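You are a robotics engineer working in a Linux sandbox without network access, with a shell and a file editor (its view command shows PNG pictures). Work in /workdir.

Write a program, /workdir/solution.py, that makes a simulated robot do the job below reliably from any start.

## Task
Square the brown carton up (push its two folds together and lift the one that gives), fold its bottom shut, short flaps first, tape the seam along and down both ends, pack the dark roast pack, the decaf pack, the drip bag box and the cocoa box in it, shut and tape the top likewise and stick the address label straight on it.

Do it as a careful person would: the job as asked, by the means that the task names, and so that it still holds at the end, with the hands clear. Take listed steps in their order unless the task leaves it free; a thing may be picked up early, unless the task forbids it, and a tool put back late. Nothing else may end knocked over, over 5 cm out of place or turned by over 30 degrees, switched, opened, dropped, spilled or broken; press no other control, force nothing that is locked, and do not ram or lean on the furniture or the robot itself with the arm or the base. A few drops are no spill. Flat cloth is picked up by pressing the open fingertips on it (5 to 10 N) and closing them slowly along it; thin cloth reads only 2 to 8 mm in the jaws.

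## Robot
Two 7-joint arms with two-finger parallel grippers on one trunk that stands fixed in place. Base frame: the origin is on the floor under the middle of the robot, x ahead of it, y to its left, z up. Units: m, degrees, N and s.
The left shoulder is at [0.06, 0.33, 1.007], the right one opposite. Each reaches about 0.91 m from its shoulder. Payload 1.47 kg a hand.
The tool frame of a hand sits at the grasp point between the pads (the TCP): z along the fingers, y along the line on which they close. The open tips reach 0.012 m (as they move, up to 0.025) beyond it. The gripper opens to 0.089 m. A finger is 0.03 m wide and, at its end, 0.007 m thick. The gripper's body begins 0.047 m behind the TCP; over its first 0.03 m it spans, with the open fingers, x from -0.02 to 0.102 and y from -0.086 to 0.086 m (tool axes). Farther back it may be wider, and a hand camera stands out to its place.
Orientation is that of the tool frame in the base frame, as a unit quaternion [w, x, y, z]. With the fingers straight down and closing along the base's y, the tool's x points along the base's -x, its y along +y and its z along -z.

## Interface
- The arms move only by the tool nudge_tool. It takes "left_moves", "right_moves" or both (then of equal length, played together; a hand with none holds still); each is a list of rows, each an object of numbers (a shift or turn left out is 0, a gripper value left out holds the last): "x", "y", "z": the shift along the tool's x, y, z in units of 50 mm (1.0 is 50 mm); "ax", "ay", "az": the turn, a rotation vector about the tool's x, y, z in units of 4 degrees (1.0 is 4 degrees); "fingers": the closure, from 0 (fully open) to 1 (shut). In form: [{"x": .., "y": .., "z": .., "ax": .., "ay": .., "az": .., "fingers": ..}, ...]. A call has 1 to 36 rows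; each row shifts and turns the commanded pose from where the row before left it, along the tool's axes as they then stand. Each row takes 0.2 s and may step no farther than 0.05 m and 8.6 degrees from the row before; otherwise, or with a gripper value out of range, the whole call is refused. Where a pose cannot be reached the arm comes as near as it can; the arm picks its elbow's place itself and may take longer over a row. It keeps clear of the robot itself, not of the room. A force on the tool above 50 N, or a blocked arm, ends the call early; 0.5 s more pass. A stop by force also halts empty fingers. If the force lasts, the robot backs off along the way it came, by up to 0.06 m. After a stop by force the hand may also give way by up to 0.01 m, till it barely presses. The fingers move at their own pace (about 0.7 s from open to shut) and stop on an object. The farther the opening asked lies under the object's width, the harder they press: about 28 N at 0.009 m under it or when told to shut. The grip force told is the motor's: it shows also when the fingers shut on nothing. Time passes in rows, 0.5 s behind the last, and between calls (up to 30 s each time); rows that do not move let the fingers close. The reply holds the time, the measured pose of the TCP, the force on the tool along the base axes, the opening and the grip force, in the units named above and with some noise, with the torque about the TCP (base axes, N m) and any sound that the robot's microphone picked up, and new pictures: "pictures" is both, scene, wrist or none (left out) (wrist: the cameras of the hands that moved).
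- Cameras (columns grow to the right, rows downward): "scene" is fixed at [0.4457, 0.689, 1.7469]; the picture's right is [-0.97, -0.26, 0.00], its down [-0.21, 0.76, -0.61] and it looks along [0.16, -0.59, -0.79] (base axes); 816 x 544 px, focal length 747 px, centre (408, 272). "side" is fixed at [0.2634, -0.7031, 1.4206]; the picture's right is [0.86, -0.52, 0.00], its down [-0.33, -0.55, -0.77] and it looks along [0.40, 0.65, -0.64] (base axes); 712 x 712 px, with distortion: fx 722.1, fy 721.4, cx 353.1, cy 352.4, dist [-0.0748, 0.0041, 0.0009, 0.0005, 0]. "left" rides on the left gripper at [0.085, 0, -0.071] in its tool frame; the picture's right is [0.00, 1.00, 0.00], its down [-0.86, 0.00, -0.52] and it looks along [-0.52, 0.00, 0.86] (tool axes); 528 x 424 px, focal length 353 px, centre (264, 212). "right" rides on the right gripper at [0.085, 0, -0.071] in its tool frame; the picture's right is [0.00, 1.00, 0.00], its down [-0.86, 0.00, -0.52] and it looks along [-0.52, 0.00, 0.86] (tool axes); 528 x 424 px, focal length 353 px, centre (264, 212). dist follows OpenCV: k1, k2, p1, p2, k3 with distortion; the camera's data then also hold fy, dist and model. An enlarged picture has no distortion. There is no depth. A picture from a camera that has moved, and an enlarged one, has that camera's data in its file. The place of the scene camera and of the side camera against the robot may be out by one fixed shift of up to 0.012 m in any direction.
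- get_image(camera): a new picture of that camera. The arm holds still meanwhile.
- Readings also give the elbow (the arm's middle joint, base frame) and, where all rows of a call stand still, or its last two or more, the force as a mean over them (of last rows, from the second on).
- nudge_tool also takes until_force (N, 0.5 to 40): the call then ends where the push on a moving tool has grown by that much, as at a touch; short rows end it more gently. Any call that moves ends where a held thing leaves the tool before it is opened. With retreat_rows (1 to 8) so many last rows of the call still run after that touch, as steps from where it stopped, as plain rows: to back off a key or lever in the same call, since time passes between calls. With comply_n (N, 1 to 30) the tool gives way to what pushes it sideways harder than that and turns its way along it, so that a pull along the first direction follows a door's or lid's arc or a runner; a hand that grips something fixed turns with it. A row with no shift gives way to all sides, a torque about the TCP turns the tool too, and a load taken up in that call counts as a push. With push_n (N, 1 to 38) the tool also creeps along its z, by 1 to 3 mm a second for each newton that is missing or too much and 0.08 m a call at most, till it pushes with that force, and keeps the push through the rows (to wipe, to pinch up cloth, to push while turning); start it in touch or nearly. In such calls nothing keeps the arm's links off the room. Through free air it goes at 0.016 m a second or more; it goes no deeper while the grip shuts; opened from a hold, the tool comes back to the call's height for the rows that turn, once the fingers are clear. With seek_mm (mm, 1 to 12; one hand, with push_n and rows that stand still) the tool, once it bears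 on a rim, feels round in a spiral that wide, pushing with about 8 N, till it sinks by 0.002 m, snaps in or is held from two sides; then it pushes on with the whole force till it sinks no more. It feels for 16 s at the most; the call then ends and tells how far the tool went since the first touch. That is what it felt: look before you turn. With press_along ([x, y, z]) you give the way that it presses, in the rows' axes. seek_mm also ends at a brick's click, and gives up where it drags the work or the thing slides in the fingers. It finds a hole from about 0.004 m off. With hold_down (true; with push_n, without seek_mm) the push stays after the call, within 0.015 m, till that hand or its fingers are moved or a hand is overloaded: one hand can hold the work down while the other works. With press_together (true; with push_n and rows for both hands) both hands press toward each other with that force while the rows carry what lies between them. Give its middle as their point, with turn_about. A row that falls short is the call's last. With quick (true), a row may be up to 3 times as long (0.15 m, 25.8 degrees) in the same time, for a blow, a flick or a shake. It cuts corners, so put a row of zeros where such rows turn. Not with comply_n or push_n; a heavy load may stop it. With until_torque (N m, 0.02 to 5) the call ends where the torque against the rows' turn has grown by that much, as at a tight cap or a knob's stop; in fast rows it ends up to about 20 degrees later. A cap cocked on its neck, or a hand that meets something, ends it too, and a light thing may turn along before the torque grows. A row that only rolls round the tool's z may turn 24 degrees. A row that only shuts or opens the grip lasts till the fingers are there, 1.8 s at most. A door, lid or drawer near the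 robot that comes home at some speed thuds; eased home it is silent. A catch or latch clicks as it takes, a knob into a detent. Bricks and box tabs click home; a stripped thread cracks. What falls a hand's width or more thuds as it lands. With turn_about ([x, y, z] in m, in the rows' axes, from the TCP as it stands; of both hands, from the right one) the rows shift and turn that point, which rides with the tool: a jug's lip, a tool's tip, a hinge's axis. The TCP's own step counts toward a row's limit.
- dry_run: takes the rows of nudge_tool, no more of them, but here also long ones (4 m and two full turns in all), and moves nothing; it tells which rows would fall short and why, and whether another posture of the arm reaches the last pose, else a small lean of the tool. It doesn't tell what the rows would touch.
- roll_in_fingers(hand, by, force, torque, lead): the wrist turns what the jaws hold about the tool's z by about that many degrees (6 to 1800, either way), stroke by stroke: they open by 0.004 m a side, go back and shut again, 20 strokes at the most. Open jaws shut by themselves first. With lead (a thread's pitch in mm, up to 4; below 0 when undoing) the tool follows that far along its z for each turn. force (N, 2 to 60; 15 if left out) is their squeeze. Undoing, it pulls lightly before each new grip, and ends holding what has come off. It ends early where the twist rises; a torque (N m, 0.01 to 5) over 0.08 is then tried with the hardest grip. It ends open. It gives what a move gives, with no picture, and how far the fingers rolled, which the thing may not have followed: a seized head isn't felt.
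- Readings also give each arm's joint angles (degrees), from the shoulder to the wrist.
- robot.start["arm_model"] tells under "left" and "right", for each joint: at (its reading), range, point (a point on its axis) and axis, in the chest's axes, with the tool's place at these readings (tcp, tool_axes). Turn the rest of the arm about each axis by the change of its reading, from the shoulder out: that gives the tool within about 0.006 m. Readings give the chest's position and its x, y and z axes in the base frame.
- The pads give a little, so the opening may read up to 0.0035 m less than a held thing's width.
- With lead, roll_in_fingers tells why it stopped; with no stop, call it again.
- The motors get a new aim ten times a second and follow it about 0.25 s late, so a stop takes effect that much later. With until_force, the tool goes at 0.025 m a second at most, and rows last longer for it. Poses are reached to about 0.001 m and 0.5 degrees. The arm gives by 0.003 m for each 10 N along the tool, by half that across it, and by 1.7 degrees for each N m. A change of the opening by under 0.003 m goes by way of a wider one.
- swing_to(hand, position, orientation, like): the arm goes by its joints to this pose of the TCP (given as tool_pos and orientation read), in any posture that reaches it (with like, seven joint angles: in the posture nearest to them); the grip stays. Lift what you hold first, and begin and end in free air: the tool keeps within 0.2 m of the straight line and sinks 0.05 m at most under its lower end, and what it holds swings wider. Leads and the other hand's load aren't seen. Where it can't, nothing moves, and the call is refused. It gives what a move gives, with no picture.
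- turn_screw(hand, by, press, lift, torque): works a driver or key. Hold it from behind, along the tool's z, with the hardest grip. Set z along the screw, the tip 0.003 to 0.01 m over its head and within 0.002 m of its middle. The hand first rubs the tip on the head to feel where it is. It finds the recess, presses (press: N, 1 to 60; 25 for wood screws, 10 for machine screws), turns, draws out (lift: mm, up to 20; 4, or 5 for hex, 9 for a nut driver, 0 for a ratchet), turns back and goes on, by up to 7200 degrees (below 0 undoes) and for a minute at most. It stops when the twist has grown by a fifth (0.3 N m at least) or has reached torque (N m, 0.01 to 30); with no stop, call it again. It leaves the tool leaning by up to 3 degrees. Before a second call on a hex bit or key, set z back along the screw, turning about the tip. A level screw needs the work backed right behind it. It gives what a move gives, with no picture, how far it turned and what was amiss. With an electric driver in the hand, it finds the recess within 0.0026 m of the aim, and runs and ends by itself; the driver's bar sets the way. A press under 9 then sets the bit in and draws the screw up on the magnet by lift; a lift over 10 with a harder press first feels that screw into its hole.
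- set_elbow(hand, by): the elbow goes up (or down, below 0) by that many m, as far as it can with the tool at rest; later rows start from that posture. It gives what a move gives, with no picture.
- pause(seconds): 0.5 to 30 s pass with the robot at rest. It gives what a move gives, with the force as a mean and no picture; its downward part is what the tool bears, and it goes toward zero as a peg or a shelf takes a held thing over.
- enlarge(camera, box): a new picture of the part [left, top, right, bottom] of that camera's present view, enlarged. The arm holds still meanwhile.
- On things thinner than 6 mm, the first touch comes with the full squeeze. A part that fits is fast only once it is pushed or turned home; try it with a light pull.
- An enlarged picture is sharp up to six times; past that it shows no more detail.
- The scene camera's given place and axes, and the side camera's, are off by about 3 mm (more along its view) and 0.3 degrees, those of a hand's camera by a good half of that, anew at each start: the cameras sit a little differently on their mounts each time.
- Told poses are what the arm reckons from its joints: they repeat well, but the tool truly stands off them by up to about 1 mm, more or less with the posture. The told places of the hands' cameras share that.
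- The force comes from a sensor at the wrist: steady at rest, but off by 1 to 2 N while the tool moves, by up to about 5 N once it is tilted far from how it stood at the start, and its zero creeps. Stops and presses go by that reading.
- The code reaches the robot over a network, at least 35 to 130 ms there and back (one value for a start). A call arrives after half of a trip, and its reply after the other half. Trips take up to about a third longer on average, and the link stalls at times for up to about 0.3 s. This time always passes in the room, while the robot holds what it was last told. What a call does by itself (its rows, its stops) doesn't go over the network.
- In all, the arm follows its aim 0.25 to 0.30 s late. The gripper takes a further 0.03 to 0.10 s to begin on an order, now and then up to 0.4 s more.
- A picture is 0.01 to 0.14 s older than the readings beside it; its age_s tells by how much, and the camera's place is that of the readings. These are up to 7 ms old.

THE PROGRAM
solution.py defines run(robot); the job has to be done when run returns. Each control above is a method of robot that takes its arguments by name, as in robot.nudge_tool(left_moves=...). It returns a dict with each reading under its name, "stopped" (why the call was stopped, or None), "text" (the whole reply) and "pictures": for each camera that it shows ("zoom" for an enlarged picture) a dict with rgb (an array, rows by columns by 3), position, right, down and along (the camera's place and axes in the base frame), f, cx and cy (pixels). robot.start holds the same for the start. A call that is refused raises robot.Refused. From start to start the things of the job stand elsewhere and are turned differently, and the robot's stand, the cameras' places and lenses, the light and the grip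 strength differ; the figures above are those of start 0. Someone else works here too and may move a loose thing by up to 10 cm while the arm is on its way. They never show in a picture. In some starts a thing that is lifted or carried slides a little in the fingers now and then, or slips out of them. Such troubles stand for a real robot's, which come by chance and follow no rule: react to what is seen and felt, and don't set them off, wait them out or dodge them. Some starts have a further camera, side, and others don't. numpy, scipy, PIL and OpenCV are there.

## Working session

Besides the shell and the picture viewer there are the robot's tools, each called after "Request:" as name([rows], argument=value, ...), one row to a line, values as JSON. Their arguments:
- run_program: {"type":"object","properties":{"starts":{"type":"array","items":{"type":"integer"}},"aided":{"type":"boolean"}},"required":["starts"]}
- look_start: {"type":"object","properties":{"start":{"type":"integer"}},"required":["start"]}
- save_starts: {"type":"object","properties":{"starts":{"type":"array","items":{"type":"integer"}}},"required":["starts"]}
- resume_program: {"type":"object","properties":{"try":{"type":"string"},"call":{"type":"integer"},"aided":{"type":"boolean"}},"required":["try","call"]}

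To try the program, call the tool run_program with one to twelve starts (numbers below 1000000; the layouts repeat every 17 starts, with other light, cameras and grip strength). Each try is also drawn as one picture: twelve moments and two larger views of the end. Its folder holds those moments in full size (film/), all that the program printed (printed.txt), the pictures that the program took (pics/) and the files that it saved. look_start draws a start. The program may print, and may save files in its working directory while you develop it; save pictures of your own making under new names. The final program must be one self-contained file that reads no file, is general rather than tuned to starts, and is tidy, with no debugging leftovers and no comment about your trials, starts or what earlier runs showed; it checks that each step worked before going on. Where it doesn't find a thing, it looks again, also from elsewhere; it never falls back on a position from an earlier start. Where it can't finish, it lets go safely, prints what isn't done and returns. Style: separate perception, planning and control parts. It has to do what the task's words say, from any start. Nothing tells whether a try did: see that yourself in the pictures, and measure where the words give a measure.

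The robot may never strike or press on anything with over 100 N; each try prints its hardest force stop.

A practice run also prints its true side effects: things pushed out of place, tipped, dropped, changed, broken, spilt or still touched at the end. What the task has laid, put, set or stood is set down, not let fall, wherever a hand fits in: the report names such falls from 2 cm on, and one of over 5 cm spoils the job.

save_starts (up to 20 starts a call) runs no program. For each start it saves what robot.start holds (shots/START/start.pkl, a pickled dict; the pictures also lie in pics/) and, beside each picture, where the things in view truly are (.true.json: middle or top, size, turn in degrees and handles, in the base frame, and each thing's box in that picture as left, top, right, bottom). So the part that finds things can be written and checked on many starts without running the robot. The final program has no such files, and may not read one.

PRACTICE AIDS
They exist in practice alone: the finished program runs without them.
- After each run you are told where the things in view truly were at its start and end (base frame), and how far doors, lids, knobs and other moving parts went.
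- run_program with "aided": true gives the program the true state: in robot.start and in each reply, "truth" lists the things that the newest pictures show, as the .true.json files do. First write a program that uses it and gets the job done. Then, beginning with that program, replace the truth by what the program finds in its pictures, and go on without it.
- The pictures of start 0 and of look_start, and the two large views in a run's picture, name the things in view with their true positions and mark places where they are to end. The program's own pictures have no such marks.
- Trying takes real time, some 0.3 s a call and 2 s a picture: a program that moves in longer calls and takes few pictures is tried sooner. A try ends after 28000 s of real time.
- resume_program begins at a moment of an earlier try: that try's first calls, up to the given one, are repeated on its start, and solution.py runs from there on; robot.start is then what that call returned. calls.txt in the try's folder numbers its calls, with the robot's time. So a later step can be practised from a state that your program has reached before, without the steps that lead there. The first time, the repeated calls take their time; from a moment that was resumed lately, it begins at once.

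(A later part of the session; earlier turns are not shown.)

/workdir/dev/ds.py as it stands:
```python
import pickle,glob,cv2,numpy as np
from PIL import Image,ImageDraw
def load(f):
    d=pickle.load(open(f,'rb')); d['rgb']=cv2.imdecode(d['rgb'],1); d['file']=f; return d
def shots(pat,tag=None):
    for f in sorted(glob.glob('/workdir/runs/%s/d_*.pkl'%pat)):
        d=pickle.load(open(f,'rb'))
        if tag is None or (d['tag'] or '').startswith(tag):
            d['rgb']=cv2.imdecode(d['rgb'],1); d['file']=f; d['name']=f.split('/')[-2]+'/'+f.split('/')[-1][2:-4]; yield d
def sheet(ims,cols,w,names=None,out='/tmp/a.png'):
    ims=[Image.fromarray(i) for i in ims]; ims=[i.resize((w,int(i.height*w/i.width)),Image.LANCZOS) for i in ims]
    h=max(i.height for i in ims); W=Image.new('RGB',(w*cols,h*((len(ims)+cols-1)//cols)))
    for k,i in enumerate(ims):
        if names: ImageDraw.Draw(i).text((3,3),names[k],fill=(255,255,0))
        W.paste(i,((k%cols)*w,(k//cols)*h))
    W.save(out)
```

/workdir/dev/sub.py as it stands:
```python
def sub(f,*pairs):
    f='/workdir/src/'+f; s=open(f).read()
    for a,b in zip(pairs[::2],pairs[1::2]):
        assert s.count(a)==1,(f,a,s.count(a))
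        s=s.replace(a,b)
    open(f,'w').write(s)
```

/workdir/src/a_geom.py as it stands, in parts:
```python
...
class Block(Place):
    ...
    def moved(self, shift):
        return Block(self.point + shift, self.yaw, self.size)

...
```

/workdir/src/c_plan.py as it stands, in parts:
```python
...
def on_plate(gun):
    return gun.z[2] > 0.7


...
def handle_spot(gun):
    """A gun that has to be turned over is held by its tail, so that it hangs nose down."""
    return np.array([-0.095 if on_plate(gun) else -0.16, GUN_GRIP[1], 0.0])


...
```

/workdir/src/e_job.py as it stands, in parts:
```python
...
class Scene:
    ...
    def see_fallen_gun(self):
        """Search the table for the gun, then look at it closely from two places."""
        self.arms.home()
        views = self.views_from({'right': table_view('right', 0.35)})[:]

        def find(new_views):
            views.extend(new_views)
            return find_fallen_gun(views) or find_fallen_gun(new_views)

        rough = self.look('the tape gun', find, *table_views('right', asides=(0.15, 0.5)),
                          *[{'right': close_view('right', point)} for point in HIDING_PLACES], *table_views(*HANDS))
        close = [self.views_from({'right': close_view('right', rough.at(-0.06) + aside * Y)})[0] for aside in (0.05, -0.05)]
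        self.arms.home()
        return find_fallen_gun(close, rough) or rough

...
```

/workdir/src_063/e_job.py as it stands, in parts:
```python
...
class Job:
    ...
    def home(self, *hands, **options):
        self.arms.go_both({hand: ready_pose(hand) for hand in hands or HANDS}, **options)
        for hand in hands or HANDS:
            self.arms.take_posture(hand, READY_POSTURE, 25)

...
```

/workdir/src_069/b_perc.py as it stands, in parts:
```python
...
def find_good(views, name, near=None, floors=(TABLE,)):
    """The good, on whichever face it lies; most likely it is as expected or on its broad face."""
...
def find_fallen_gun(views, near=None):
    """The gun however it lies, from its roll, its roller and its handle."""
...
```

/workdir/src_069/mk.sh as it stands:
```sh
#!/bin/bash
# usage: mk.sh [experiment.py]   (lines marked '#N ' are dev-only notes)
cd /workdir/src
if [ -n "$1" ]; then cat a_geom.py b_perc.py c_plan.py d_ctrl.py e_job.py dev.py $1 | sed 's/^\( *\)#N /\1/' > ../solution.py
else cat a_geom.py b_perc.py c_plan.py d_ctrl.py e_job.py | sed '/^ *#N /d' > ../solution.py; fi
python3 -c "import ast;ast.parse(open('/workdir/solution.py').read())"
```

```bash
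cd /workdir && cat dev/l.sh dev/sc.py; dev/l.sh 070_start18 30 110 170 | cut -c1-200 | grep -v '^  *C\[' | head -120
```

```text
#!/bin/bash
# l.sh run_start from to [width] [keepq]: log lines between calls
f=$(ls /workdir/runs/$1*/log.txt)
awk -v a=$2 -v b=$3 '/^[0-9]+ /{n=$1} n>=a&&n<=b' $f | if [ -z "$5" ]; then sed 's/ q\[[^]]*\]//g'; else cat; fi | sed -e 's/ el \[.*//; s/ dev \[[^]]*\] \[[^]]*\]//; s/; the commanded pose.*//; s/ \(t[0-9]*\)\.[0-9]\/[0-9]*//; s/  */ /g' | awk '/^ ?C\[/{if($0==p)next;p=$0} {print}' | cut -c1-${4:-150}
import sys; sys.path.insert(0,'/workdir/dev')
from ds import *
# usage: sc.py run cam cols width [crop] : sheets of given call numbers  run:n,n,n ...
ims=[];names=[]
for a in sys.argv[3:]:
    run,ns=a.split(':')
    for n in ns.split(','):
        d=load(glob.glob('/workdir/runs/%s/d_%03d_*.pkl'%(run,int(n)))[0]); im=d['rgb']

        ims.append(np.ascontiguousarray(im)); names.append(run[-7:]+' '+n)
sheet(ims,int(sys.argv[1]),int(sys.argv[2]),names)
30 pic scene fetching the tape gun
PRINT DROP 0 tilt from [660 -360 1050] -> [681 -345 783] yaw -60 tilt 24
31 pic scene fetching the tape gun
32 l[450 301 1100] F[1.2 -0.5 0.2] w89 
33 r[660 -360 1100] F[-0.3 0.0 0.4] w89 
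34 l[450 301 1080] F[0.8 -0.5 0.5] w89 | r[450 -299 1080] F[0.1 0.0 -0.3] w89 
=== STEP fetching the tape gun call 34
 > gun
35 r[634 -438 1044] F[-0.1 0.0 0.2] w89 
36 pic right gun
 done? False
 > fallen
37 l[451 300 1079] F[1.0 -0.2 0.4] w89 | r[450 -300 1080] F[-0.1 0.0 0.0] w89 
38 r[436 -350 1180] F[-0.2 -0.3 0.6] w89 
39 pic right fallen
40 r[436 -150 1180] F[0.1 -0.6 0.4] w89 
41 pic right fallen
42 r[614 -275 1043] F[-0.4 0.0 0.4] w89 
43 pic right fallen
44 r[613 -364 1044] F[-0.1 -0.2 0.6] w89 
45 pic right fallen
46 l[450 300 1080] F[1.0 -0.7 0.6] w89 | r[450 -301 1080] F[-0.4 -0.2 -0.2] w89 
 < [706 -370 791] -59.7 skew 0.0 z [-0.35 -0.15 0.92] sup 0.72
47 r[706 -368 874] F[0.0 0.4 0.9] w0 
48 
49 r[707 -369 848] F[-1.2 0.1 3.4] w0 
50 r[707 -438 843] F[-0.2 0.6 0.3] w0 
 MOVED decaf pack [568 -341 762] -> [565 -343 762] yaw -4 tilt 0 since 49
 MOVED red tape gun [681 -345 783] -> [674 -355 769] yaw -57 tilt 0 since 49
51 r[707 -438 855] F[0.2 0.2 0.5] w0 
52 r[706 -437 1020] F[-0.2 0.2 0.4] w0 
 > gun
53 r[624 -344 1044] F[-0.1 -0.1 0.6] w89 
54 pic right gun
 done? False
 > fallen
55 l[450 300 1080] F[1.1 -0.4 0.3] w89 | r[450 -301 1079] F[0.0 0.1 0.5] w89 
56 r[435 -350 1179] F[-0.1 -0.1 0.3] w89 
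57 pic right fallen
58 r[435 -150 1179] F[0.0 -0.1 0.5] w89 
59 pic right fallen
60 r[606 -283 1044] F[0.0 -0.5 0.3] w89 
61 pic right fallen
62 r[606 -372 1044] F[-0.1 0.2 0.4] w89 
63 pic right fallen
64 l[450 300 1079] F[1.2 -0.4 0.3] w89 | r[451 -300 1080] F[0.0 0.2 0.7] w89 
65 r[450 -300 1080] F[-0.1 0.0 0.6] w89 
 < [702 -379 772] -56.5 skew 0.0 z [0.02 0.00 1.00] sup 0.91
66 r[703 -378 856] F[-0.1 0.0 0.5] w0 
67 
68 r[702 -379 826] F[-0.4 0.2 0.3] w0 
69 r[701 -379 823] F[0.0 0.2 0.0] w0 
70 r[702 -379 822] F[-0.7 0.2 2.9] w0 
71 r[704 -444 822] F[0.2 3.0 6.9] w0 
 MOVED decaf pack [565 -343 762] -> [551 -363 762] yaw -21 tilt 0 since 70
 MOVED red tape gun [674 -355 769] -> [678 -419 769] yaw -60 tilt 0 since 70
72 r[702 -446 836] F[0.1 0.3 0.6] w0 
73 r[702 -447 1020] F[0.0 0.2 0.4] w0 
 > gun
74 r[624 -353 1044] F[0.0 0.0 0.4] w89 
75 pic right gun
 done? False
 > fallen
76 l[450 300 1080] F[1.2 -0.3 0.3] w89 | r[450 -300 1079] F[0.4 0.0 0.4] w89 
77 r[436 -350 1180] F[0.3 0.0 0.4] w89 
78 pic right fallen
79 r[436 -150 1180] F[0.0 -0.1 0.2] w89 
80 pic right fallen
81 r[611 -340 1045] F[-0.2 0.3 0.2] w89 
82 pic right fallen
83 r[612 -431 1044] F[-0.2 0.3 0.6] w89 
84 pic right fallen
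85 l[450 300 1080] F[1.1 -0.4 0.1] w89 | r[450 -300 1080] F[0.1 0.2 0.4] w89 
 < [705 -445 770] -59.5 skew 0.0 z [0.02 0.01 1.00] sup 0.91
86 r[634 -376 850] F[0.2 0.7 1.0] w66 
87 
88 r[635 -376 804] F[0.3 0.6 1.4] w66 !! stopped in row 2 (right hand): the force on the tool changed by as much as was asked
 MOVED decaf pack [551 -363 762] -> [553 -364 762] yaw -20 tilt 0 since 87
89 r[635 -376 804] F[0.5 0.7 1.9] w66 
PRINT While fetching the tape gun: the fingers have missed the handle.
90 pic scene fetching the tape gun
91 l[450 300 1100] F[1.3 -0.2 0.1] w89 
92 r[635 -376 1099] F[0.4 0.1 0.0] w66 
93 l[450 300 1080] F[1.2 -0.8 0.1] w89 | r[450 -300 1079] F[-0.1 0.2 0.3] w66 
 > gun
94 r[628 -410 1046] F[0.3 0.3 0.2] w89 
95 pic right gun
 done? False
 > fallen
96 l[450 300 1080] F[0.9 -0.3 0.1] w89 | r[450 -300 1080] F[0.1 0.1 -0.3] w89 
97 r[436 -350 1180] F[0.0 0.1 0.4] w89 
98 pic right fallen
99 r[435 -150 1180] F[0.2 -0.2 0.1] w89 
100 pic right fallen
101 r[613 -341 1044] F[0.2 0.1 0.4] w89 
102 pic right fallen
103 r[614 -431 1045] F[0.1 0.5 0.7] w89 
104 pic right fallen
105 l[450 300 1081] F[1.4 -0.7 0.5] w89 | r[450 -300 1080] F[-0.1 0.3 0.1] w89 
 < [705 -444 771] -60.5 skew 0.0 z [0.02 0.00 1.00] sup 0.93
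106 r[635 -374 849] F[0.1 0.2 0.6] w66 
107 
108 r[637 -375 804] F[0.1 1.2 2.0] w66 !! stopped in row 2 (right hand): the force on the tool changed by as much as was asked
109 r[636 -375 804] F[0.5 0.5 1.0] w66 
PRINT While fetching the tape gun: the fingers have missed the handle.
110 pic scene fetching the tape gun
```

```bash
cd /workdir && for a in "070_start19 64 83" "070_start19 189 199" "070_start24 72 90" "070_start24 146 159" "070_start24 178 187"; do echo "--- $a"; dev/l.sh $a 140 | grep -v '^ *C\[\|pic right\|^[0-9]* *$\| > '; done
```

```text
--- 070_start19 64 83
65 l[451 299 1080] F[-0.2 -0.5 -0.2] w89 | r[450 -300 1080] F[0.5 -0.5 0.0] w89 
 < [573 -125 782] 18.8 skew 0.0 z [0.15 -0.01 -0.99] sup 0.87
66 r[416 -150 841] F[0.6 0.0 0.3] w66 
68 r[414 -152 767] F[0.1 0.2 0.1] w66 
69 r[414 -152 768] F[0.1 0.4 0.4] w22 
 MOVED red tape gun [534 -127 779] -> [535 -130 780] yaw 19 tilt 173 since 68
70 r[416 -153 1098] F[0.3 0.3 -3.9] w22 
 MOVED red tape gun [535 -130 780] -> [430 -164 964] yaw -168 tilt 80 since 69
71 r[612 -518 1226] F[0.3 0.0 -2.7] w22 
 MOVED red tape gun [430 -164 964] -> [655 -541 1100] yaw -75 tilt 90 since 70
72 r[612 -519 1098] F[0.5 -0.3 -3.8] w22 
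 MOVED red tape gun [655 -541 1100] -> [607 -508 963] yaw -1 tilt 77 since 71
73 r[811 -509 1087] F[1.3 -1.8 -3.8] w22 
 MOVED red tape gun [607 -508 963] -> [867 -483 960] yaw 9 tilt 56 since 72
74 r[810 -510 1000] F[0.8 -2.1 -0.9] w22 !! stopped in row 3 (right hand): the force on the tool changed by as much as was asked
 MOVED red tape gun [867 -483 960] -> [869 -483 875] yaw 9 tilt 55 since 73
75 r[666 -535 958] F[1.4 -1.7 0.2] w0 !! stopped in row 7 (right hand): the held thing left the tool
 MOVED red tape gun [869 -483 875] -> [714 -520 769] yaw -6 tilt 0 since 74
PRINT While fetching the tape gun: it has slipped out of the fingers.
76 pic scene fetching the tape gun
77 l[451 300 1100] F[-0.3 -0.5 -0.2] w89 
78 r[665 -535 1100] F[1.0 -1.2 0.2] w0 
79 l[449 300 1081] F[-0.9 -0.1 0.0] w89 | r[449 -300 1080] F[0.7 -0.4 0.6] w0 
80 r[450 -300 1080] F[0.7 -0.5 0.4] w0 
81 r[628 -486 1043] F[1.0 -0.5 1.2] w89 
 done? True
83 pic scene fetching the tape gun
PRINT fetched [714 -520 769] yaw -6 tilt 0
=== STEP fetching the tape gun call 83
--- 070_start19 189 199
189 pic scene fetching the tape gun
PRINT fetched [680 -518 769] yaw 13 tilt 0
=== STEP fetching the tape gun call 189
190 r[625 -491 1045] F[1.0 -1.0 1.0] w89 
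 done? True
192 r[644 -545 845] F[0.5 0.0 0.6] w55 
195 r[644 -545 775] F[0.1 -0.1 0.5] w55 
196 r[644 -545 775] F[0.6 -0.2 0.7] w22 
197 r[622 -552 883] F[0.7 0.2 1.9] w0 !! stopped in row 8 (right hand): the held thing left the tool
 MOVED red tape gun [680 -519 769] -> [670 -531 769] yaw 12 tilt 0 since 196
PRINT FAILED it has slipped out of the fingers
198 pic scene fetching the tape gun
199 l[450 300 1100] F[-0.3 -0.3 0.4] w89 
--- 070_start24 72 90
73 r[596 -431 1044] F[0.1 -0.2 0.0] w89 
75 l[450 300 1079] F[0.4 0.1 -0.4] w0 | r[450 -301 1079] F[0.2 0.2 -0.5] w89 
 < [638 -450 768] -108.0 skew 0.0 z [-0.05 0.01 1.00] sup 0.92
76 r[642 -349 848] F[0.0 -0.2 0.1] w66 
78 r[643 -352 766] F[0.0 0.1 -0.2] w66 
79 r[643 -352 766] F[-0.4 0.5 -0.7] w22 
 MOVED decaf pack [590 -277 762] -> [563 -276 762] yaw -24 tilt 0 since 78
 MOVED red tape gun [642 -411 769] -> [657 -409 769] yaw -93 tilt 0 since 78
80 r[643 -352 966] F[0.2 -0.2 -4.2] w22 
 MOVED red tape gun [657 -409 769] -> [657 -409 968] yaw -93 tilt 1 since 79
81 r[617 -425 965] F[0.5 -0.4 -4.4] w22 
 MOVED red tape gun [657 -409 968] -> [633 -369 968] yaw 57 tilt 1 since 80
82 r[612 -442 965] F[0.3 -0.1 -4.4] w22 
 MOVED red tape gun [633 -369 968] -> [663 -415 968] yaw 10 tilt 1 since 81
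83 r[633 -464 958] F[0.5 -0.2 -4.5] w22 
 MOVED red tape gun [663 -415 968] -> [683 -437 971] yaw 10 tilt 10 since 82
84 r[665 -458 926] F[0.2 -0.6 -0.7] w0 !! stopped in row 2 (right hand): the held thing left the tool
 MOVED red tape gun [683 -437 971] -> [743 -485 769] yaw -17 tilt 0 since 83
PRINT While fetching the tape gun: it has slipped out of the fingers.
85 pic scene fetching the tape gun
86 l[450 300 1100] F[0.2 0.0 -0.7] w0 
87 r[664 -458 1100] F[0.2 0.1 -0.2] w0 
88 l[450 300 1080] F[-0.2 0.3 -0.1] w0 | r[450 -299 1080] F[0.1 0.1 -0.1] w0 
89 r[450 -300 1080] F[-0.1 -0.1 0.0] w0 
90 r[584 -412 1044] F[0.9 -0.2 0.0] w89 
--- 070_start24 146 159
146 r[435 -150 1180] F[0.4 -0.2 -0.1] w89 
148 r[488 -201 1045] F[0.2 0.0 0.1] w89 
150 r[486 -289 1045] F[0.5 -0.1 -0.5] w89 
152 l[450 300 1080] F[0.2 0.5 0.2] w0 | r[449 -300 1080] F[0.2 -0.1 -0.4] w89 
 < [589 -273 769] -41.5 skew 0.0 z [0.04 -0.01 -1.00] sup 0.88
153 r[487 -153 844] F[0.1 0.3 -0.1] w66 
155 r[489 -152 773] F[-0.3 -0.3 2.7] w66 
156 r[492 -152 777] F[2.5 0.9 9.6] w22 
 MOVED red tape gun [569 -239 768] -> [513 -269 769] yaw -71 tilt 179 since 155
157 r[490 -152 881] F[0.7 0.1 0.6] w0 !! stopped in row 8 (right hand): the held thing left the tool
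 MOVED red tape gun [513 -269 769] -> [509 -268 769] yaw -71 tilt 180 since 156
PRINT While fetching the tape gun: it has slipped out of the fingers.
158 pic scene fetching the tape gun
159 l[450 300 1100] F[0.4 -0.2 -0.2] w0 
--- 070_start24 178 187
178 r[428 -304 1044] F[0.7 0.1 -0.1] w89 
180 l[450 300 1080] F[0.1 0.2 -0.3] w0 | r[449 -299 1080] F[0.1 -0.1 -0.1] w89 
 < [510 -307 768] -71.0 skew 0.0 z [0.01 -0.00 -1.00] sup 0.96
181 r[484 -150 845] F[0.6 -0.4 -0.5] w66 
183 r[484 -151 773] F[-0.4 0.0 2.7] w66 
184 r[488 -150 778] F[3.1 0.3 9.2] w22 
185 r[485 -150 886] F[1.1 0.2 1.7] w0 !! stopped in row 8 (right hand): the held thing left the tool
 MOVED red tape gun [509 -267 769] -> [505 -265 769] yaw -70 tilt 180 since 184
PRINT While fetching the tape gun: it has slipped out of the fingers.
186 pic scene fetching the tape gun
187 l[450 300 1100] F[0.4 0.3 -0.4] w0 
```

```bash
cd /workdir && cat > /tmp/p3.py <<'EOF'
from sub import sub
sub('c_plan.py','-0.095 if on_plate(gun) else -0.16','-0.095 if on_plate(gun) else -0.148')
sub('e_job.py','''        """Search the table for the gun, then look at it closely from two places."""''',
'''        """Search the table for the gun, then look closely at it and at the goods that it may have moved."""''',
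'''        self.arms.home()
        return find_fallen_gun(close, rough) or rough''','''        self.arms.home()
        for name, good in self.goods.items():
            if self.hand_for[name] == 'right':
                self.goods[name] = find_good(close, name, good) or find_good(views, name, good) or good
        return find_fallen_gun(close, rough) or rough''')
EOF
PYTHONPATH=dev python3 /tmp/p3.py && src/mk.sh x13.py
```

```text
(no output)
```

Request:
run_program(starts=[28,29,30,31,32,33], aided=true)

```text
start 28: the program ran to its end; ended at 1226 s after 646 calls; force stops 0; side effects: none; picture: runs/071_start28/film.png
truly, at the start (base frame, m): brown carton middle [0.669, -0.001, 0.742], turned -90.0 degrees; dark roast pack middle [0.701, 0.166, 0.762], turned -173.0 degrees; brown carton inside top [0.619, -0.002, 0.838], turned -90.0 degrees; decaf pack middle [0.595, -0.346, 0.762], turned 3.0 degrees; drip bag box middle [0.559, 0.186, 0.76], turned 24.0 degrees; cocoa box middle [0.75, -0.384, 0.761], turned 13.0 degrees; address label middle [0.685, 0.292, 0.815], turned -70.0 degrees; brown carton back bottom flap middle [0.566, -0.192, 0.752], turned to 0.0 degrees (shut 90.0, open 0.0); brown carton right bottom flap middle [0.57, -0.207, 0.745], turned to -0.0 degrees (shut 90.0, open 0.0); brown carton front bottom flap middle [0.565, -0.002, 0.742], turned to 0.0 degrees (shut 90.0, open 0.0); brown carton left bottom flap middle [0.569, 0.013, 0.749], turned to 0.0 degrees (shut 90.0, open 0.0); brown carton back wall middle [0.67, -0.191, 0.752], turned to 178.0 degrees (shut 90.0, open 0.0); brown carton right wall middle [0.67, -0.207, 0.745], turned to 2.0 degrees (shut 90.0, open 0.0); brown carton left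 wall middle [0.669, 0.014, 0.749], turned to 2.0 degrees (shut 90.0, open 0.0); brown carton back top flap middle [0.774, -0.19, 0.752], turned to 0.0 degrees (shut 90.0, open 0.0); brown carton right top flap middle [0.77, -0.206, 0.745], turned to -0.0 degrees (shut 90.0, open 0.0)
truly, at the end (base frame, m): brown carton middle [0.676, 0.032, 0.797], turned -42.0 degrees; dark roast pack middle [0.57, -0.004, 0.769], turned 139.0 degrees; brown carton inside top [0.611, -0.04, 0.748], turned -42.0 degrees; decaf pack middle [0.658, -0.079, 0.769], turned 138.0 degrees; drip bag box middle [0.578, -0.009, 0.811], turned -41.0 degrees; cocoa box middle [0.649, -0.074, 0.812], turned 138.0 degrees; address label middle [0.64, -0.007, 0.855], turned -132.0 degrees; brown carton back top flap middle [0.581, -0.078, 0.853], turned to 90.0 degrees (shut 90.0, open 0.0); brown carton back wall middle [0.549, -0.114, 0.797], turned to 91.3 degrees (shut 90.0, open 0.0); brown carton right top flap middle [0.659, -0.084, 0.849], turned to 89.9 degrees (shut 90.0, open 0.0); brown carton left top flap middle [0.566, 0.002, 0.849], turned to 89.9 degrees (shut 90.0, open 0.0); brown carton left wall middle [0.529, 0.034, 0.797], turned to 88.7 degrees (shut 90.0, open 0.0); label feeder middle [0.711, 0.301, 0.777], turned -70.0 degrees; brown carton right wall middle [0.695, -0.116, 0.797], turned to 88.7 degrees (shut 90.0, open 0.0); brown carton front top flap middle [0.643, -0.003, 0.853], turned to 90.1 degrees (shut 90.0, open 0.0); brown carton back bottom flap middle [0.581, -0.078, 0.742], turned to 90.0 degrees (shut 90.0, open 0.0)
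truly, parts that move: brown carton back bottom flap turns from 90 (shut) to 0 (open) degrees: 0 at the start, -0.6 to 90.3 on the way, 90 at the end; brown carton right bottom flap turns from 90 (shut) to 0 (open) degrees: -0 at the start, -0 to 96 on the way, 89.8 at the end; brown carton front bottom flap turns from 90 (shut) to 0 (open) degrees: 0 at the start, 0 to 90.2 on the way, 90 at the end; brown carton left bottom flap turns from 90 (shut) to 0 (open) degrees: 0 at the start, 0 to 95.9 on the way, 89.8 at the end; brown carton back wall turns from 90 (shut) to 0 (open) degrees: 178 at the start, 45 to 178 on the way, 91.3 at the end; brown carton right wall turns from 90 (shut) to 0 (open) degrees: 2 at the start, 2 to 135 on the way, 88.7 at the end; brown carton left wall turns from 90 (shut) to 0 (open) degrees: 2 at the start, 2 to 135 on the way, 88.7 at the end; brown carton back top flap turns from 90 (shut) to 0 (open) degrees: 0 at the start, -0.5 to 90.3 on the way, 90 at the end
[171] DROP row 80 from [830 -232 1161]
[171] While taping its bottom: injected.
[211]   fallen [749 -291 764] 167 -4 181 | true [749 -292 767] yaw 168 tilt 176
[430] DROP row 8 from [612 -528 975]
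[430] While taping its top: injected.
[438]    not done: taping its top
[450]   fallen [669 -575 767] 50 -1 -0 | true [668 -577 769] yaw 49 tilt 0
[492] DROP row 59 from [669 -100 1160]
[492] While taping its top: injected.
[500]    not done: taping its top
[515]   fallen [824 -70 768] 64 0 -2 | true [823 -72 769] yaw 64 tilt 0
[646] The carton is packed, taped and labelled.
[646] t1226 wall 1959

start 29: the program ran to its end; ended at 641 s after 358 calls; force stops 0; side effects: parcel on the floor; parcel roast on the floor; picture: runs/071_start29/film.png
truly, at the start (base frame, m): brown carton middle [0.64, -0.013, 0.742], turned -83.0 degrees; dark roast pack middle [0.645, 0.269, 0.762], turned -136.0 degrees; brown carton inside top [0.591, -0.019, 0.838], turned -83.0 degrees; decaf pack middle [0.637, -0.363, 0.762], turned 1.0 degrees; drip bag box middle [0.891, 0.17, 0.76], turned 95.0 degrees; cocoa box middle [0.747, -0.352, 0.761], turned 110.0 degrees; address label middle [0.772, 0.304, 0.815], turned -86.0 degrees
truly, at the end (base frame, m): brown carton middle [0.348, 0.199, 0.114], turned -64.0 degrees; dark roast pack middle [0.293, 0.018, 0.053], turned 44.0 degrees; decaf pack middle [0.639, -0.061, 0.79], turned -100.0 degrees; drip bag box middle [0.891, 0.17, 0.76], turned 95.0 degrees; cocoa box middle [0.744, -0.362, 0.761], turned 109.0 degrees; address label middle [0.772, 0.304, 0.815], turned -86.0 degrees
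truly, parts that move: brown carton back bottom flap turns from 90 (shut) to 0 (open) degrees: 0 at the start, -1.5 to 90.3 on the way, 90.1 at the end; brown carton back wall turns from 90 (shut) to 0 (open) degrees: 178 at the start, 45 to 178 on the way, 90.1 at the end; brown carton back top flap turns from 90 (shut) to 0 (open) degrees: 0 at the start, -1.5 to 3.3 on the way, -1.4 at the end; brown carton right bottom flap turns from 90 (shut) to 0 (open) degrees: -0 at the start, -0 to 96.5 on the way, 89.8 at the end; brown carton right wall turns from 90 (shut) to 0 (open) degrees: 2 at the start, 2 to 97.6 on the way, 89.9 at the end; brown carton right top flap turns from 90 (shut) to 0 (open) degrees: -0 at the start, -0 to 0.1 on the way, 0.1 at the end; brown carton front bottom flap turns from 90 (shut) to 0 (open) degrees: 0 at the start, 0 to 90.2 on the way, 90.1 at the end; brown carton left wall turns from 90 (shut) to 0 (open) degrees: 2 at the start, 2 to 135 on the way, 89.9 at the end
[100] DROP row 15 from [646 -395 1100]
[100] While taping its bottom: injected.
[108]    not done: taping its bottom
[122]   fallen [673 -134 773] 24 0 1 | true [682 -160 787] yaw 21 tilt 46
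[144]   fallen [721 -181 772] 24 -0 -1 | true [719 -181 769] yaw 24 tilt 0
[161]   placing from [597 17 891] -46
[307] While packing the decaf pack: it has slipped out of the fingers.
[318]    not done: packing the decaf pack
[345]    NO FIT top.open sup 0.00
[348]    NO FIT top.open sup 0.00
[351]    NO FIT top.open sup 0.00
[354]    NO FIT top.open sup 0.00
[354] Gave up packing the decaf pack: the carton cannot be found.
[358] Not done: packing the decaf pack; packing the drip bag box; packing the cocoa box; folding its top shut; taping its top; putting the tape gun back again; sticking the label on.
[358] t641 wall 975

start 30: the program ran to its end; ended at 554 s after 235 calls; force stops 0; side effects: none; picture: runs/071_start30/film.png
truly, at the start (base frame, m): brown carton middle [0.68, 0.035, 0.742], turned -90.0 degrees; dark roast pack middle [0.539, 0.235, 0.762], turned 117.0 degrees; brown carton inside top [0.63, 0.035, 0.838], turned -90.0 degrees; decaf pack middle [0.585, -0.332, 0.762], turned -2.0 degrees; drip bag box middle [0.591, 0.359, 0.76], turned -90.0 degrees; cocoa box middle [0.71, -0.332, 0.761], turned 2.0 degrees; address label middle [0.678, 0.335, 0.815], turned -90.0 degrees; brown carton back bottom flap middle [0.576, -0.155, 0.752], turned to 0.0 degrees (shut 90.0, open 0.0); brown carton right bottom flap middle [0.58, -0.17, 0.745], turned to -0.0 degrees (shut 90.0, open 0.0); brown carton left bottom flap middle [0.58, 0.05, 0.749], turned to 0.0 degrees (shut 90.0, open 0.0); brown carton front bottom flap middle [0.576, 0.035, 0.742], turned to 0.0 degrees (shut 90.0, open 0.0); brown carton back wall middle [0.68, -0.155, 0.752], turned to 178.0 degrees (shut 90.0, open 0.0); brown carton right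 wall middle [0.68, -0.17, 0.745], turned to 2.0 degrees (shut 90.0, open 0.0); brown carton left wall middle [0.68, 0.05, 0.749], turned to 2.0 degrees (shut 90.0, open 0.0); label feeder middle [0.706, 0.335, 0.777], turned -90.0 degrees; brown carton back top flap middle [0.784, -0.155, 0.752], turned to 0.0 degrees (shut 90.0, open 0.0)
truly, at the end (base frame, m): brown carton middle [0.67, 0.033, 0.891], turned 138.0 degrees; dark roast pack middle [0.539, 0.235, 0.762], turned 117.0 degrees; brown carton inside top [0.606, -0.04, 0.941], turned 138.0 degrees; decaf pack middle [0.585, -0.332, 0.762], turned -2.0 degrees; drip bag box middle [0.591, 0.359, 0.76], turned -90.0 degrees; cocoa box middle [0.696, -0.346, 0.761], turned 1.0 degrees; address label middle [0.678, 0.335, 0.815], turned -90.0 degrees; brown carton back bottom flap middle [0.565, -0.082, 0.977], turned to 52.3 degrees (shut 90.0, open 0.0); brown carton back wall middle [0.539, -0.11, 0.891], turned to 91.0 degrees (shut 90.0, open 0.0); brown carton left bottom flap middle [0.653, -0.081, 0.945], turned to 88.3 degrees (shut 90.0, open 0.0); brown carton right wall middle [0.521, 0.035, 0.891], turned to 89.0 degrees (shut 90.0, open 0.0); brown carton right bottom flap middle [0.557, 0.003, 0.945], turned to 88.4 degrees (shut 90.0, open 0.0); brown carton left wall middle [0.688, -0.113, 0.891], turned to 89.0 degrees (shut 90.0, open 0.0); brown carton back top flap middle [0.54, -0.109, 0.788], turned to 1.6 degrees (shut 90.0, open 0.0); brown carton front bottom flap middle [0.646, 0.005, 0.978], turned to 49.4 degrees (shut 90.0, open 0.0); brown carton right top flap middle [0.521, 0.035, 0.792], turned to 0.1 degrees (shut 90.0, open 0.0)
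truly, parts that move: brown carton back bottom flap turns from 90 (shut) to 0 (open) degrees: 0 at the start, -0.8 to 90.2 on the way, 52.3 at the end; brown carton right bottom flap turns from 90 (shut) to 0 (open) degrees: -0 at the start, -0 to 96.3 on the way, 88.4 at the end; brown carton left bottom flap turns from 90 (shut) to 0 (open) degrees: 0 at the start, 0 to 96.6 on the way, 88.3 at the end; brown carton front bottom flap turns from 90 (shut) to 0 (open) degrees: 0 at the start, 0 to 90.2 on the way, 49.4 at the end; brown carton back wall turns from 90 (shut) to 0 (open) degrees: 178 at the start, 46.9 to 178 on the way, 91 at the end; brown carton right wall turns from 90 (shut) to 0 (open) degrees: 2 at the start, 2 to 133.1 on the way, 89 at the end; brown carton left wall turns from 90 (shut) to 0 (open) degrees: 2 at the start, 2 to 133.1 on the way, 89 at the end; brown carton back top flap turns from 90 (shut) to 0 (open) degrees: 0 at the start, -0.6 to 3 on the way, 1.6 at the end
[113] DROP row 56 from [675 -94 1256]
[113] While taping its bottom: injected.
[122]    not done: taping its bottom
[137]   fallen [941 -345 760] -86 -1 2 | true [941 -346 769] yaw -86 tilt 0
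[137] While fetching the tape gun: it cannot be reached.
[154]   fallen [941 -346 762] -86 -1 2 | true [941 -346 769] yaw -86 tilt 0
[154] While fetching the tape gun: it cannot be reached.
[172]   fallen [941 -344 761] -86 -1 2 | true [941 -346 769] yaw -86 tilt 0
[172] While fetching the tape gun: it cannot be reached.
[190]   fallen [941 -344 762] -86 -1 2 | true [941 -346 769] yaw -86 tilt 0
[190] While fetching the tape gun: it cannot be reached.
[208]   fallen [940 -344 762] -87 -2 2 | true [941 -346 769] yaw -86 tilt 0
[208] While fetching the tape gun: it cannot be reached.
[225]   fallen [940 -345 761] -86 -1 2 | true [941 -346 769] yaw -86 tilt 0
[225] While fetching the tape gun: it cannot be reached.
[231] Gave up taping its bottom: fetching the tape gun has not worked in 6 tries.
[235] Not done: taping its bottom; putting the tape gun back; turning it over; packing the dark roast pack; packing the decaf pack; packing the drip bag box; packing the cocoa box; folding its top shut; taping its top; putting the tape gun back again; sticking the label on.
[235] t554 wall 836

start 31: the program ran to its end; ended at 1847 s after 948 calls; force stops 0; side effects: none; picture: runs/071_start31/film.png
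truly, at the start (base frame, m): brown carton middle [0.683, -0.067, 0.742], turned -99.0 degrees; dark roast pack middle [0.584, 0.134, 0.762], turned -53.0 degrees; brown carton inside top [0.634, -0.06, 0.838], turned -99.0 degrees; decaf pack middle [0.597, -0.432, 0.762], turned 10.0 degrees; drip bag box middle [0.727, 0.116, 0.76], turned 1.0 degrees; cocoa box middle [0.752, -0.43, 0.761], turned 143.0 degrees; address label middle [0.736, 0.27, 0.815], turned -118.0 degrees; brown carton back bottom flap middle [0.55, -0.239, 0.752], turned to 0.0 degrees (shut 90.0, open 0.0); brown carton back wall middle [0.653, -0.255, 0.752], turned to 178.0 degrees (shut 90.0, open 0.0); brown carton front bottom flap middle [0.58, -0.051, 0.742], turned to 0.0 degrees (shut 90.0, open 0.0); brown carton left bottom flap middle [0.586, -0.037, 0.749], turned to 0.0 degrees (shut 90.0, open 0.0)
truly, at the end (base frame, m): brown carton middle [0.681, 0.024, 0.797], turned -41.0 degrees; dark roast pack middle [0.573, -0.012, 0.769], turned -41.0 degrees; brown carton inside top [0.618, -0.049, 0.748], turned -41.0 degrees; decaf pack middle [0.663, -0.088, 0.769], turned 139.0 degrees; drip bag box middle [0.58, -0.017, 0.811], turned -41.0 degrees; cocoa box middle [0.655, -0.079, 0.812], turned -40.0 degrees; address label middle [0.644, -0.015, 0.855], turned -131.0 degrees; brown carton back top flap middle [0.586, -0.086, 0.853], turned to 90.0 degrees (shut 90.0, open 0.0); brown carton back wall middle [0.555, -0.122, 0.797], turned to 90.3 degrees (shut 90.0, open 0.0); brown carton right top flap middle [0.666, -0.091, 0.849], turned to 89.8 degrees (shut 90.0, open 0.0); brown carton left top flap middle [0.57, -0.007, 0.849], turned to 89.8 degrees (shut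 90.0, open 0.0); brown carton left wall middle [0.534, 0.025, 0.797], turned to 89.7 degrees (shut 90.0, open 0.0); brown carton front top flap middle [0.65, -0.012, 0.853], turned to 90.1 degrees (shut 90.0, open 0.0); brown carton right wall middle [0.702, -0.122, 0.797], turned to 89.7 degrees (shut 90.0, open 0.0); brown carton back bottom flap middle [0.586, -0.086, 0.742], turned to 90.0 degrees (shut 90.0, open 0.0); label feeder middle [0.761, 0.256, 0.777], turned -118.0 degrees
truly, parts that move: brown carton back bottom flap turns from 90 (shut) to 0 (open) degrees: 0 at the start, 0 to 90.3 on the way, 90 at the end; brown carton back wall turns from 90 (shut) to 0 (open) degrees: 178 at the start, 45.1 to 178 on the way, 90.3 at the end; brown carton front bottom flap turns from 90 (shut) to 0 (open) degrees: 0 at the start, 0 to 90.3 on the way, 90 at the end; brown carton left bottom flap turns from 90 (shut) to 0 (open) degrees: 0 at the start, 0 to 96.8 on the way, 89.8 at the end; brown carton left wall turns from 90 (shut) to 0 (open) degrees: 2 at the start, 2 to 134.9 on the way, 89.7 at the end; brown carton left top flap turns from 90 (shut) to 0 (open) degrees: 0 at the start, 0 to 96.1 on the way, 89.8 at the end; brown carton front top flap turns from 90 (shut) to 0 (open) degrees: 0 at the start, -0.6 to 90.3 on the way, 90.1 at the end; brown carton back top flap turns from 90 (shut) to 0 (open) degrees: 0 at the start, -0.5 to 90.3 on the way, 90 at the end
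[125] DROP row 12 from [630 -506 1041]
[125] While taping its bottom: injected.
[133]    not done: taping its bottom
[151]   fallen [602 -676 767] 66 -5 182 | true [602 -678 767] yaw 66 tilt 175
[178] DROP row 9 from [587 -653 976]
[178] While taping its bottom: injected.
[186]    not done: taping its bottom
[204]   fallen [715 -747 814] 185 50 185 | true [666 -759 767] yaw 25 tilt 174
[209] While fetching the tape gun: the fingers have missed the handle.
[231]   fallen [677 -783 754] -1 2 89 | true [666 -759 767] yaw 25 tilt 174
[231] While fetching the tape gun: it cannot be reached.
[253]   fallen [670 -757 769] 22 10 165 | true [666 -759 767] yaw 25 tilt 174
[310] While taping its bottom: the gun does not roll.
[329]    not done: taping its bottom
[584] DROP row 40 from [665 -130 1171]
[584] While taping its top: injected.
[593]    not done: taping its top
[605]   fallen [753 -444 770] -170 0 3 | true [755 -443 769] yaw -171 tilt 0
[684] DROP row 75 from [751 -177 1113]
[684] While taping its top: injected.
[724]   fallen [659 -85 898] 127 -35 -104 | true [653 -90 896] yaw 128 tilt 90
[763]   fallen [686 -111 910] 68 32 -75 | true [697 -42 884] yaw 106 tilt 0
[768] While fetching the tape gun: the fingers have missed the handle.
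[794]   fallen [695 -42 884] 106 -1 -1 | true [697 -42 884] yaw 106 tilt 0
[825]   fallen [695 -49 884] 106 -1 -1 | true [697 -49 884] yaw 106 tilt 0
[853]   fallen [693 -65 884] 110 -2 -1 | true [695 -65 884] yaw 110 tilt 0
[880]   fallen [759 -63 884] 110 -1 -2 | true [761 -63 884] yaw 110 tilt 0
[948] The carton is packed, taped and labelled.
[948] t1847 wall 2826

start 32: the program ran to its end; ended at 1175 s after 653 calls; force stops 0; side effects: none; picture: runs/071_start32/film.png
truly, at the start (base frame, m): brown carton middle [0.647, 0.043, 0.742], turned -91.0 degrees; dark roast pack middle [0.567, 0.209, 0.762], turned -4.0 degrees; brown carton inside top [0.597, 0.043, 0.838], turned -91.0 degrees; decaf pack middle [0.584, -0.319, 0.762], turned 175.0 degrees; drip bag box middle [0.604, 0.36, 0.76], turned 147.0 degrees; cocoa box middle [0.762, -0.336, 0.761], turned -10.0 degrees; address label middle [0.786, 0.304, 0.815], turned -75.0 degrees; brown carton left bottom flap middle [0.547, 0.059, 0.749], turned to 0.0 degrees (shut 90.0, open 0.0); brown carton front bottom flap middle [0.543, 0.044, 0.742], turned to 0.0 degrees (shut 90.0, open 0.0); brown carton left wall middle [0.647, 0.058, 0.749], turned to 2.0 degrees (shut 90.0, open 0.0); brown carton back bottom flap middle [0.541, -0.146, 0.752], turned to 0.0 degrees (shut 90.0, open 0.0); brown carton right bottom flap middle [0.545, -0.161, 0.745], turned to -0.0 degrees (shut 90.0, open 0.0); brown carton back wall middle [0.645, -0.147, 0.752], turned to 178.0 degrees (shut 90.0, open 0.0); brown carton left top flap middle [0.747, 0.057, 0.749], turned to 0.0 degrees (shut 90.0, open 0.0); brown carton right wall middle [0.645, -0.162, 0.745], turned to 2.0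 degrees (shut 90.0, open 0.0); label feeder middle [0.813, 0.311, 0.777], turned -75.0 degrees
truly, at the end (base frame, m): brown carton middle [0.674, 0.035, 0.797], turned -42.0 degrees; dark roast pack middle [0.57, -0.002, 0.769], turned -41.0 degrees; brown carton inside top [0.609, -0.037, 0.748], turned -42.0 degrees; decaf pack middle [0.655, -0.076, 0.769], turned -42.0 degrees; drip bag box middle [0.574, -0.006, 0.811], turned 139.0 degrees; cocoa box middle [0.646, -0.07, 0.812], turned 139.0 degrees; address label middle [0.786, 0.304, 0.815], turned -75.0 degrees; brown carton back top flap middle [0.57, -0.082, 0.884], turned to 50.7 degrees (shut 90.0, open 0.0); brown carton back wall middle [0.545, -0.11, 0.797], turned to 90.1 degrees (shut 90.0, open 0.0); red tape gun middle [0.648, -0.053, 0.896], turned 140.0 degrees; brown carton right top flap middle [0.657, -0.08, 0.849], turned to 89.8 degrees (shut 90.0, open 0.0); brown carton left top flap middle [0.562, 0.005, 0.849], turned to 89.8 degrees (shut 90.0, open 0.0); brown carton left wall middle [0.526, 0.037, 0.797], turned to 89.9 degrees (shut 90.0, open 0.0); brown carton right wall middle [0.693, -0.112, 0.797], turned to 89.9 degrees (shut 90.0, open 0.0); brown carton front top flap middle [0.642, -0.001, 0.853], turned to 90.0 degrees (shut 90.0, open 0.0); brown carton back bottom flap middle [0.577, -0.074, 0.742], turned to 90.0 degrees (shut 90.0, open 0.0)
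truly, parts that move: brown carton left bottom flap turns from 90 (shut) to 0 (open) degrees: 0 at the start, 0 to 96.5 on the way, 89.8 at the end; brown carton front bottom flap turns from 90 (shut) to 0 (open) degrees: 0 at the start, -0.1 to 90.3 on the way, 90 at the end; brown carton left wall turns from 90 (shut) to 0 (open) degrees: 2 at the start, 2 to 132.5 on the way, 89.9 at the end; brown carton back bottom flap turns from 90 (shut) to 0 (open) degrees: 0 at the start, 0 to 90.3 on the way, 90 at the end; brown carton right bottom flap turns from 90 (shut) to 0 (open) degrees: -0 at the start, -0 to 96.7 on the way, 89.8 at the end; brown carton back wall turns from 90 (shut) to 0 (open) degrees: 178 at the start, 47.5 to 178 on the way, 90.1 at the end; brown carton left top flap turns from 90 (shut) to 0 (open) degrees: 0 at the start, 0 to 96.3 on the way, 89.8 at the end; brown carton right wall turns from 90 (shut) to 0 (open) degrees: 2 at the start, 2 to 132.5 on the way, 89.9 at the end
[112] DROP row 38 from [656 -141 1241]
[112] While taping its bottom: injected.
[121]    not done: taping its bottom
[139]   fallen [747 -138 789] -132 -22 -90 | true [746 -136 789] yaw -132 tilt 90
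[166]   fallen [749 -202 789] -132 -22 -90 | true [748 -201 789] yaw -133 tilt 90
[183]   placing from [657 50 891] -22
[465] DROP row 44 from [668 -97 1160]
[465] While taping its top: injected.
[474]    not done: taping its top
[492]   fallen [627 -39 951] 157 -38 -114 | true [651 -5 904] yaw 139 tilt 84
[502] While fetching the tape gun: the right hand has met nothing.
[525]   fallen [654 -9 903] 140 -31 -84 | true [651 -5 904] yaw 139 tilt 84
[552]   fallen [673 -28 876] 145 -33 -92 | true [647 -9 899] yaw 142 tilt 90
[576]   fallen [649 -21 949] 150 -42 -122 | true [647 -9 899] yaw 142 tilt 90
[577] While fetching the tape gun: a pose is out of reach.
[599]   fallen [640 -31 921] 154 -36 -108 | true [647 -9 899] yaw 142 tilt 90
[609] While fetching the tape gun: the right hand has met nothing.
[632]   fallen [652 -14 900] 143 -31 -92 | true [647 -9 899] yaw 142 tilt 90
[649] Gave up taping its top: fetching the tape gun has not worked in 6 tries.
[653] Not done: taping its top; putting the tape gun back again; sticking the label on.
[653] t1175 wall 1789

start 33: the program ran to its end; ended at 628 s after 327 calls; force stops 0; side effects: parcel gun on the floor; picture: runs/071_start33/film.png
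truly, at the start (base frame, m): brown carton middle [0.678, -0.035, 0.742], turned -94.0 degrees; dark roast pack middle [0.615, 0.31, 0.762], turned -143.0 degrees; brown carton inside top [0.629, -0.032, 0.838], turned -94.0 degrees; decaf pack middle [0.641, -0.402, 0.762], turned -14.0 degrees; drip bag box middle [0.726, 0.149, 0.76], turned 110.0 degrees; cocoa box middle [0.858, -0.315, 0.761], turned -26.0 degrees; address label middle [0.729, 0.314, 0.815], turned -97.0 degrees; brown carton back bottom flap middle [0.562, -0.217, 0.752], turned to 0.0 degrees (shut 90.0, open 0.0); brown carton back wall middle [0.665, -0.224, 0.752], turned to 178.0 degrees (shut 90.0, open 0.0); brown carton back top flap middle [0.769, -0.232, 0.752], turned to 0.0 degrees (shut 90.0, open 0.0); brown carton front bottom flap middle [0.575, -0.028, 0.742], turned to 0.0 degrees (shut 90.0, open 0.0); brown carton left bottom flap middle [0.58, -0.013, 0.749], turned to 0.0 degrees (shut 90.0, open 0.0); red tape gun middle [0.828, -0.527, 0.769], turned 1.0 degrees; brown carton left wall middle [0.679, -0.02, 0.749], turned to 2.0 degrees (shut 90.0, open 0.0); brown carton front top flap middle [0.782, -0.042, 0.742], turned to 0.0 degrees (shut 90.0, open 0.0); brown carton left top flap middle [0.779, -0.027, 0.749], turned to 0.0 degrees (shut 90.0, open 0.0)
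truly, at the end (base frame, m): brown carton middle [0.689, 0.026, 0.891], turned 138.0 degrees; dark roast pack middle [0.615, 0.31, 0.762], turned -143.0 degrees; brown carton inside top [0.625, -0.046, 0.941], turned 138.0 degrees; decaf pack middle [0.617, -0.415, 0.762], turned -14.0 degrees; drip bag box middle [0.749, 0.135, 0.76], turned 110.0 degrees; cocoa box middle [0.858, -0.315, 0.761], turned -26.0 degrees; address label middle [0.729, 0.314, 0.815], turned -97.0 degrees; brown carton back bottom flap middle [0.582, -0.086, 0.976], turned to 52.8 degrees (shut 90.0, open 0.0); brown carton back wall middle [0.557, -0.115, 0.891], turned to 91.7 degrees (shut 90.0, open 0.0); brown carton left bottom flap middle [0.671, -0.086, 0.944], turned to 88.8 degrees (shut 90.0, open 0.0); brown carton right wall middle [0.539, 0.03, 0.891], turned to 88.3 degrees (shut 90.0, open 0.0); brown carton right bottom flap middle [0.574, -0.003, 0.944], turned to 88.9 degrees (shut 90.0, open 0.0); brown carton back top flap middle [0.558, -0.114, 0.788], turned to 2.4 degrees (shut 90.0, open 0.0); brown carton left wall middle [0.706, -0.119, 0.891], turned to 88.3 degrees (shut 90.0, open 0.0); brown carton front bottom flap middle [0.665, -0.001, 0.978], turned to 49.6 degrees (shut 90.0, open 0.0); brown carton right top flap middle [0.539, 0.03, 0.792], turned to 0.0 degrees (shut 90.0, open 0.0)
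truly, parts that move: brown carton back bottom flap turns from 90 (shut) to 0 (open) degrees: 0 at the start, -0.3 to 90.2 on the way, 52.8 at the end; brown carton back wall turns from 90 (shut) to 0 (open) degrees: 178 at the start, 45.8 to 178 on the way, 91.7 at the end; brown carton back top flap turns from 90 (shut) to 0 (open) degrees: 0 at the start, -0.5 to 4.5 on the way, 2.4 at the end; brown carton front bottom flap turns from 90 (shut) to 0 (open) degrees: 0 at the start, -0.4 to 90.2 on the way, 49.6 at the end; brown carton left bottom flap turns from 90 (shut) to 0 (open) degrees: 0 at the start, -0.4 to 97.2 on the way, 88.8 at the end; brown carton left wall turns from 90 (shut) to 0 (open) degrees: 2 at the start, 2 to 134.2 on the way, 88.3 at the end; brown carton front top flap turns from 90 (shut) to 0 (open) degrees: 0 at the start, -0.9 to 3 on the way, 0.8 at the end; brown carton left top flap turns from 90 (shut) to 0 (open) degrees: 0 at the start, 0 to 0 on the way, 0 at the end
[114] DROP row 14 from [650 -400 1089]
[114] While taping its bottom: injected.
[122]    not done: taping its bottom
[150] While fetching the tape gun: the tape gun cannot be found.
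[182] While fetching the tape gun: the tape gun cannot be found.
[214] While fetching the tape gun: the tape gun cannot be found.
[246] While fetching the tape gun: the tape gun cannot be found.
[278] While fetching the tape gun: the tape gun cannot be found.
[311] While fetching the tape gun: the tape gun cannot be found.
[323] Gave up taping its bottom: fetching the tape gun has not worked in 6 tries.
[327] Not done: taping its bottom; putting the tape gun back; turning it over; packing the dark roast pack; packing the decaf pack; packing the drip bag box; packing the cocoa box; folding its top shut; taping its top; putting the tape gun back again; sticking the label on.
[327] t628 wall 969
```

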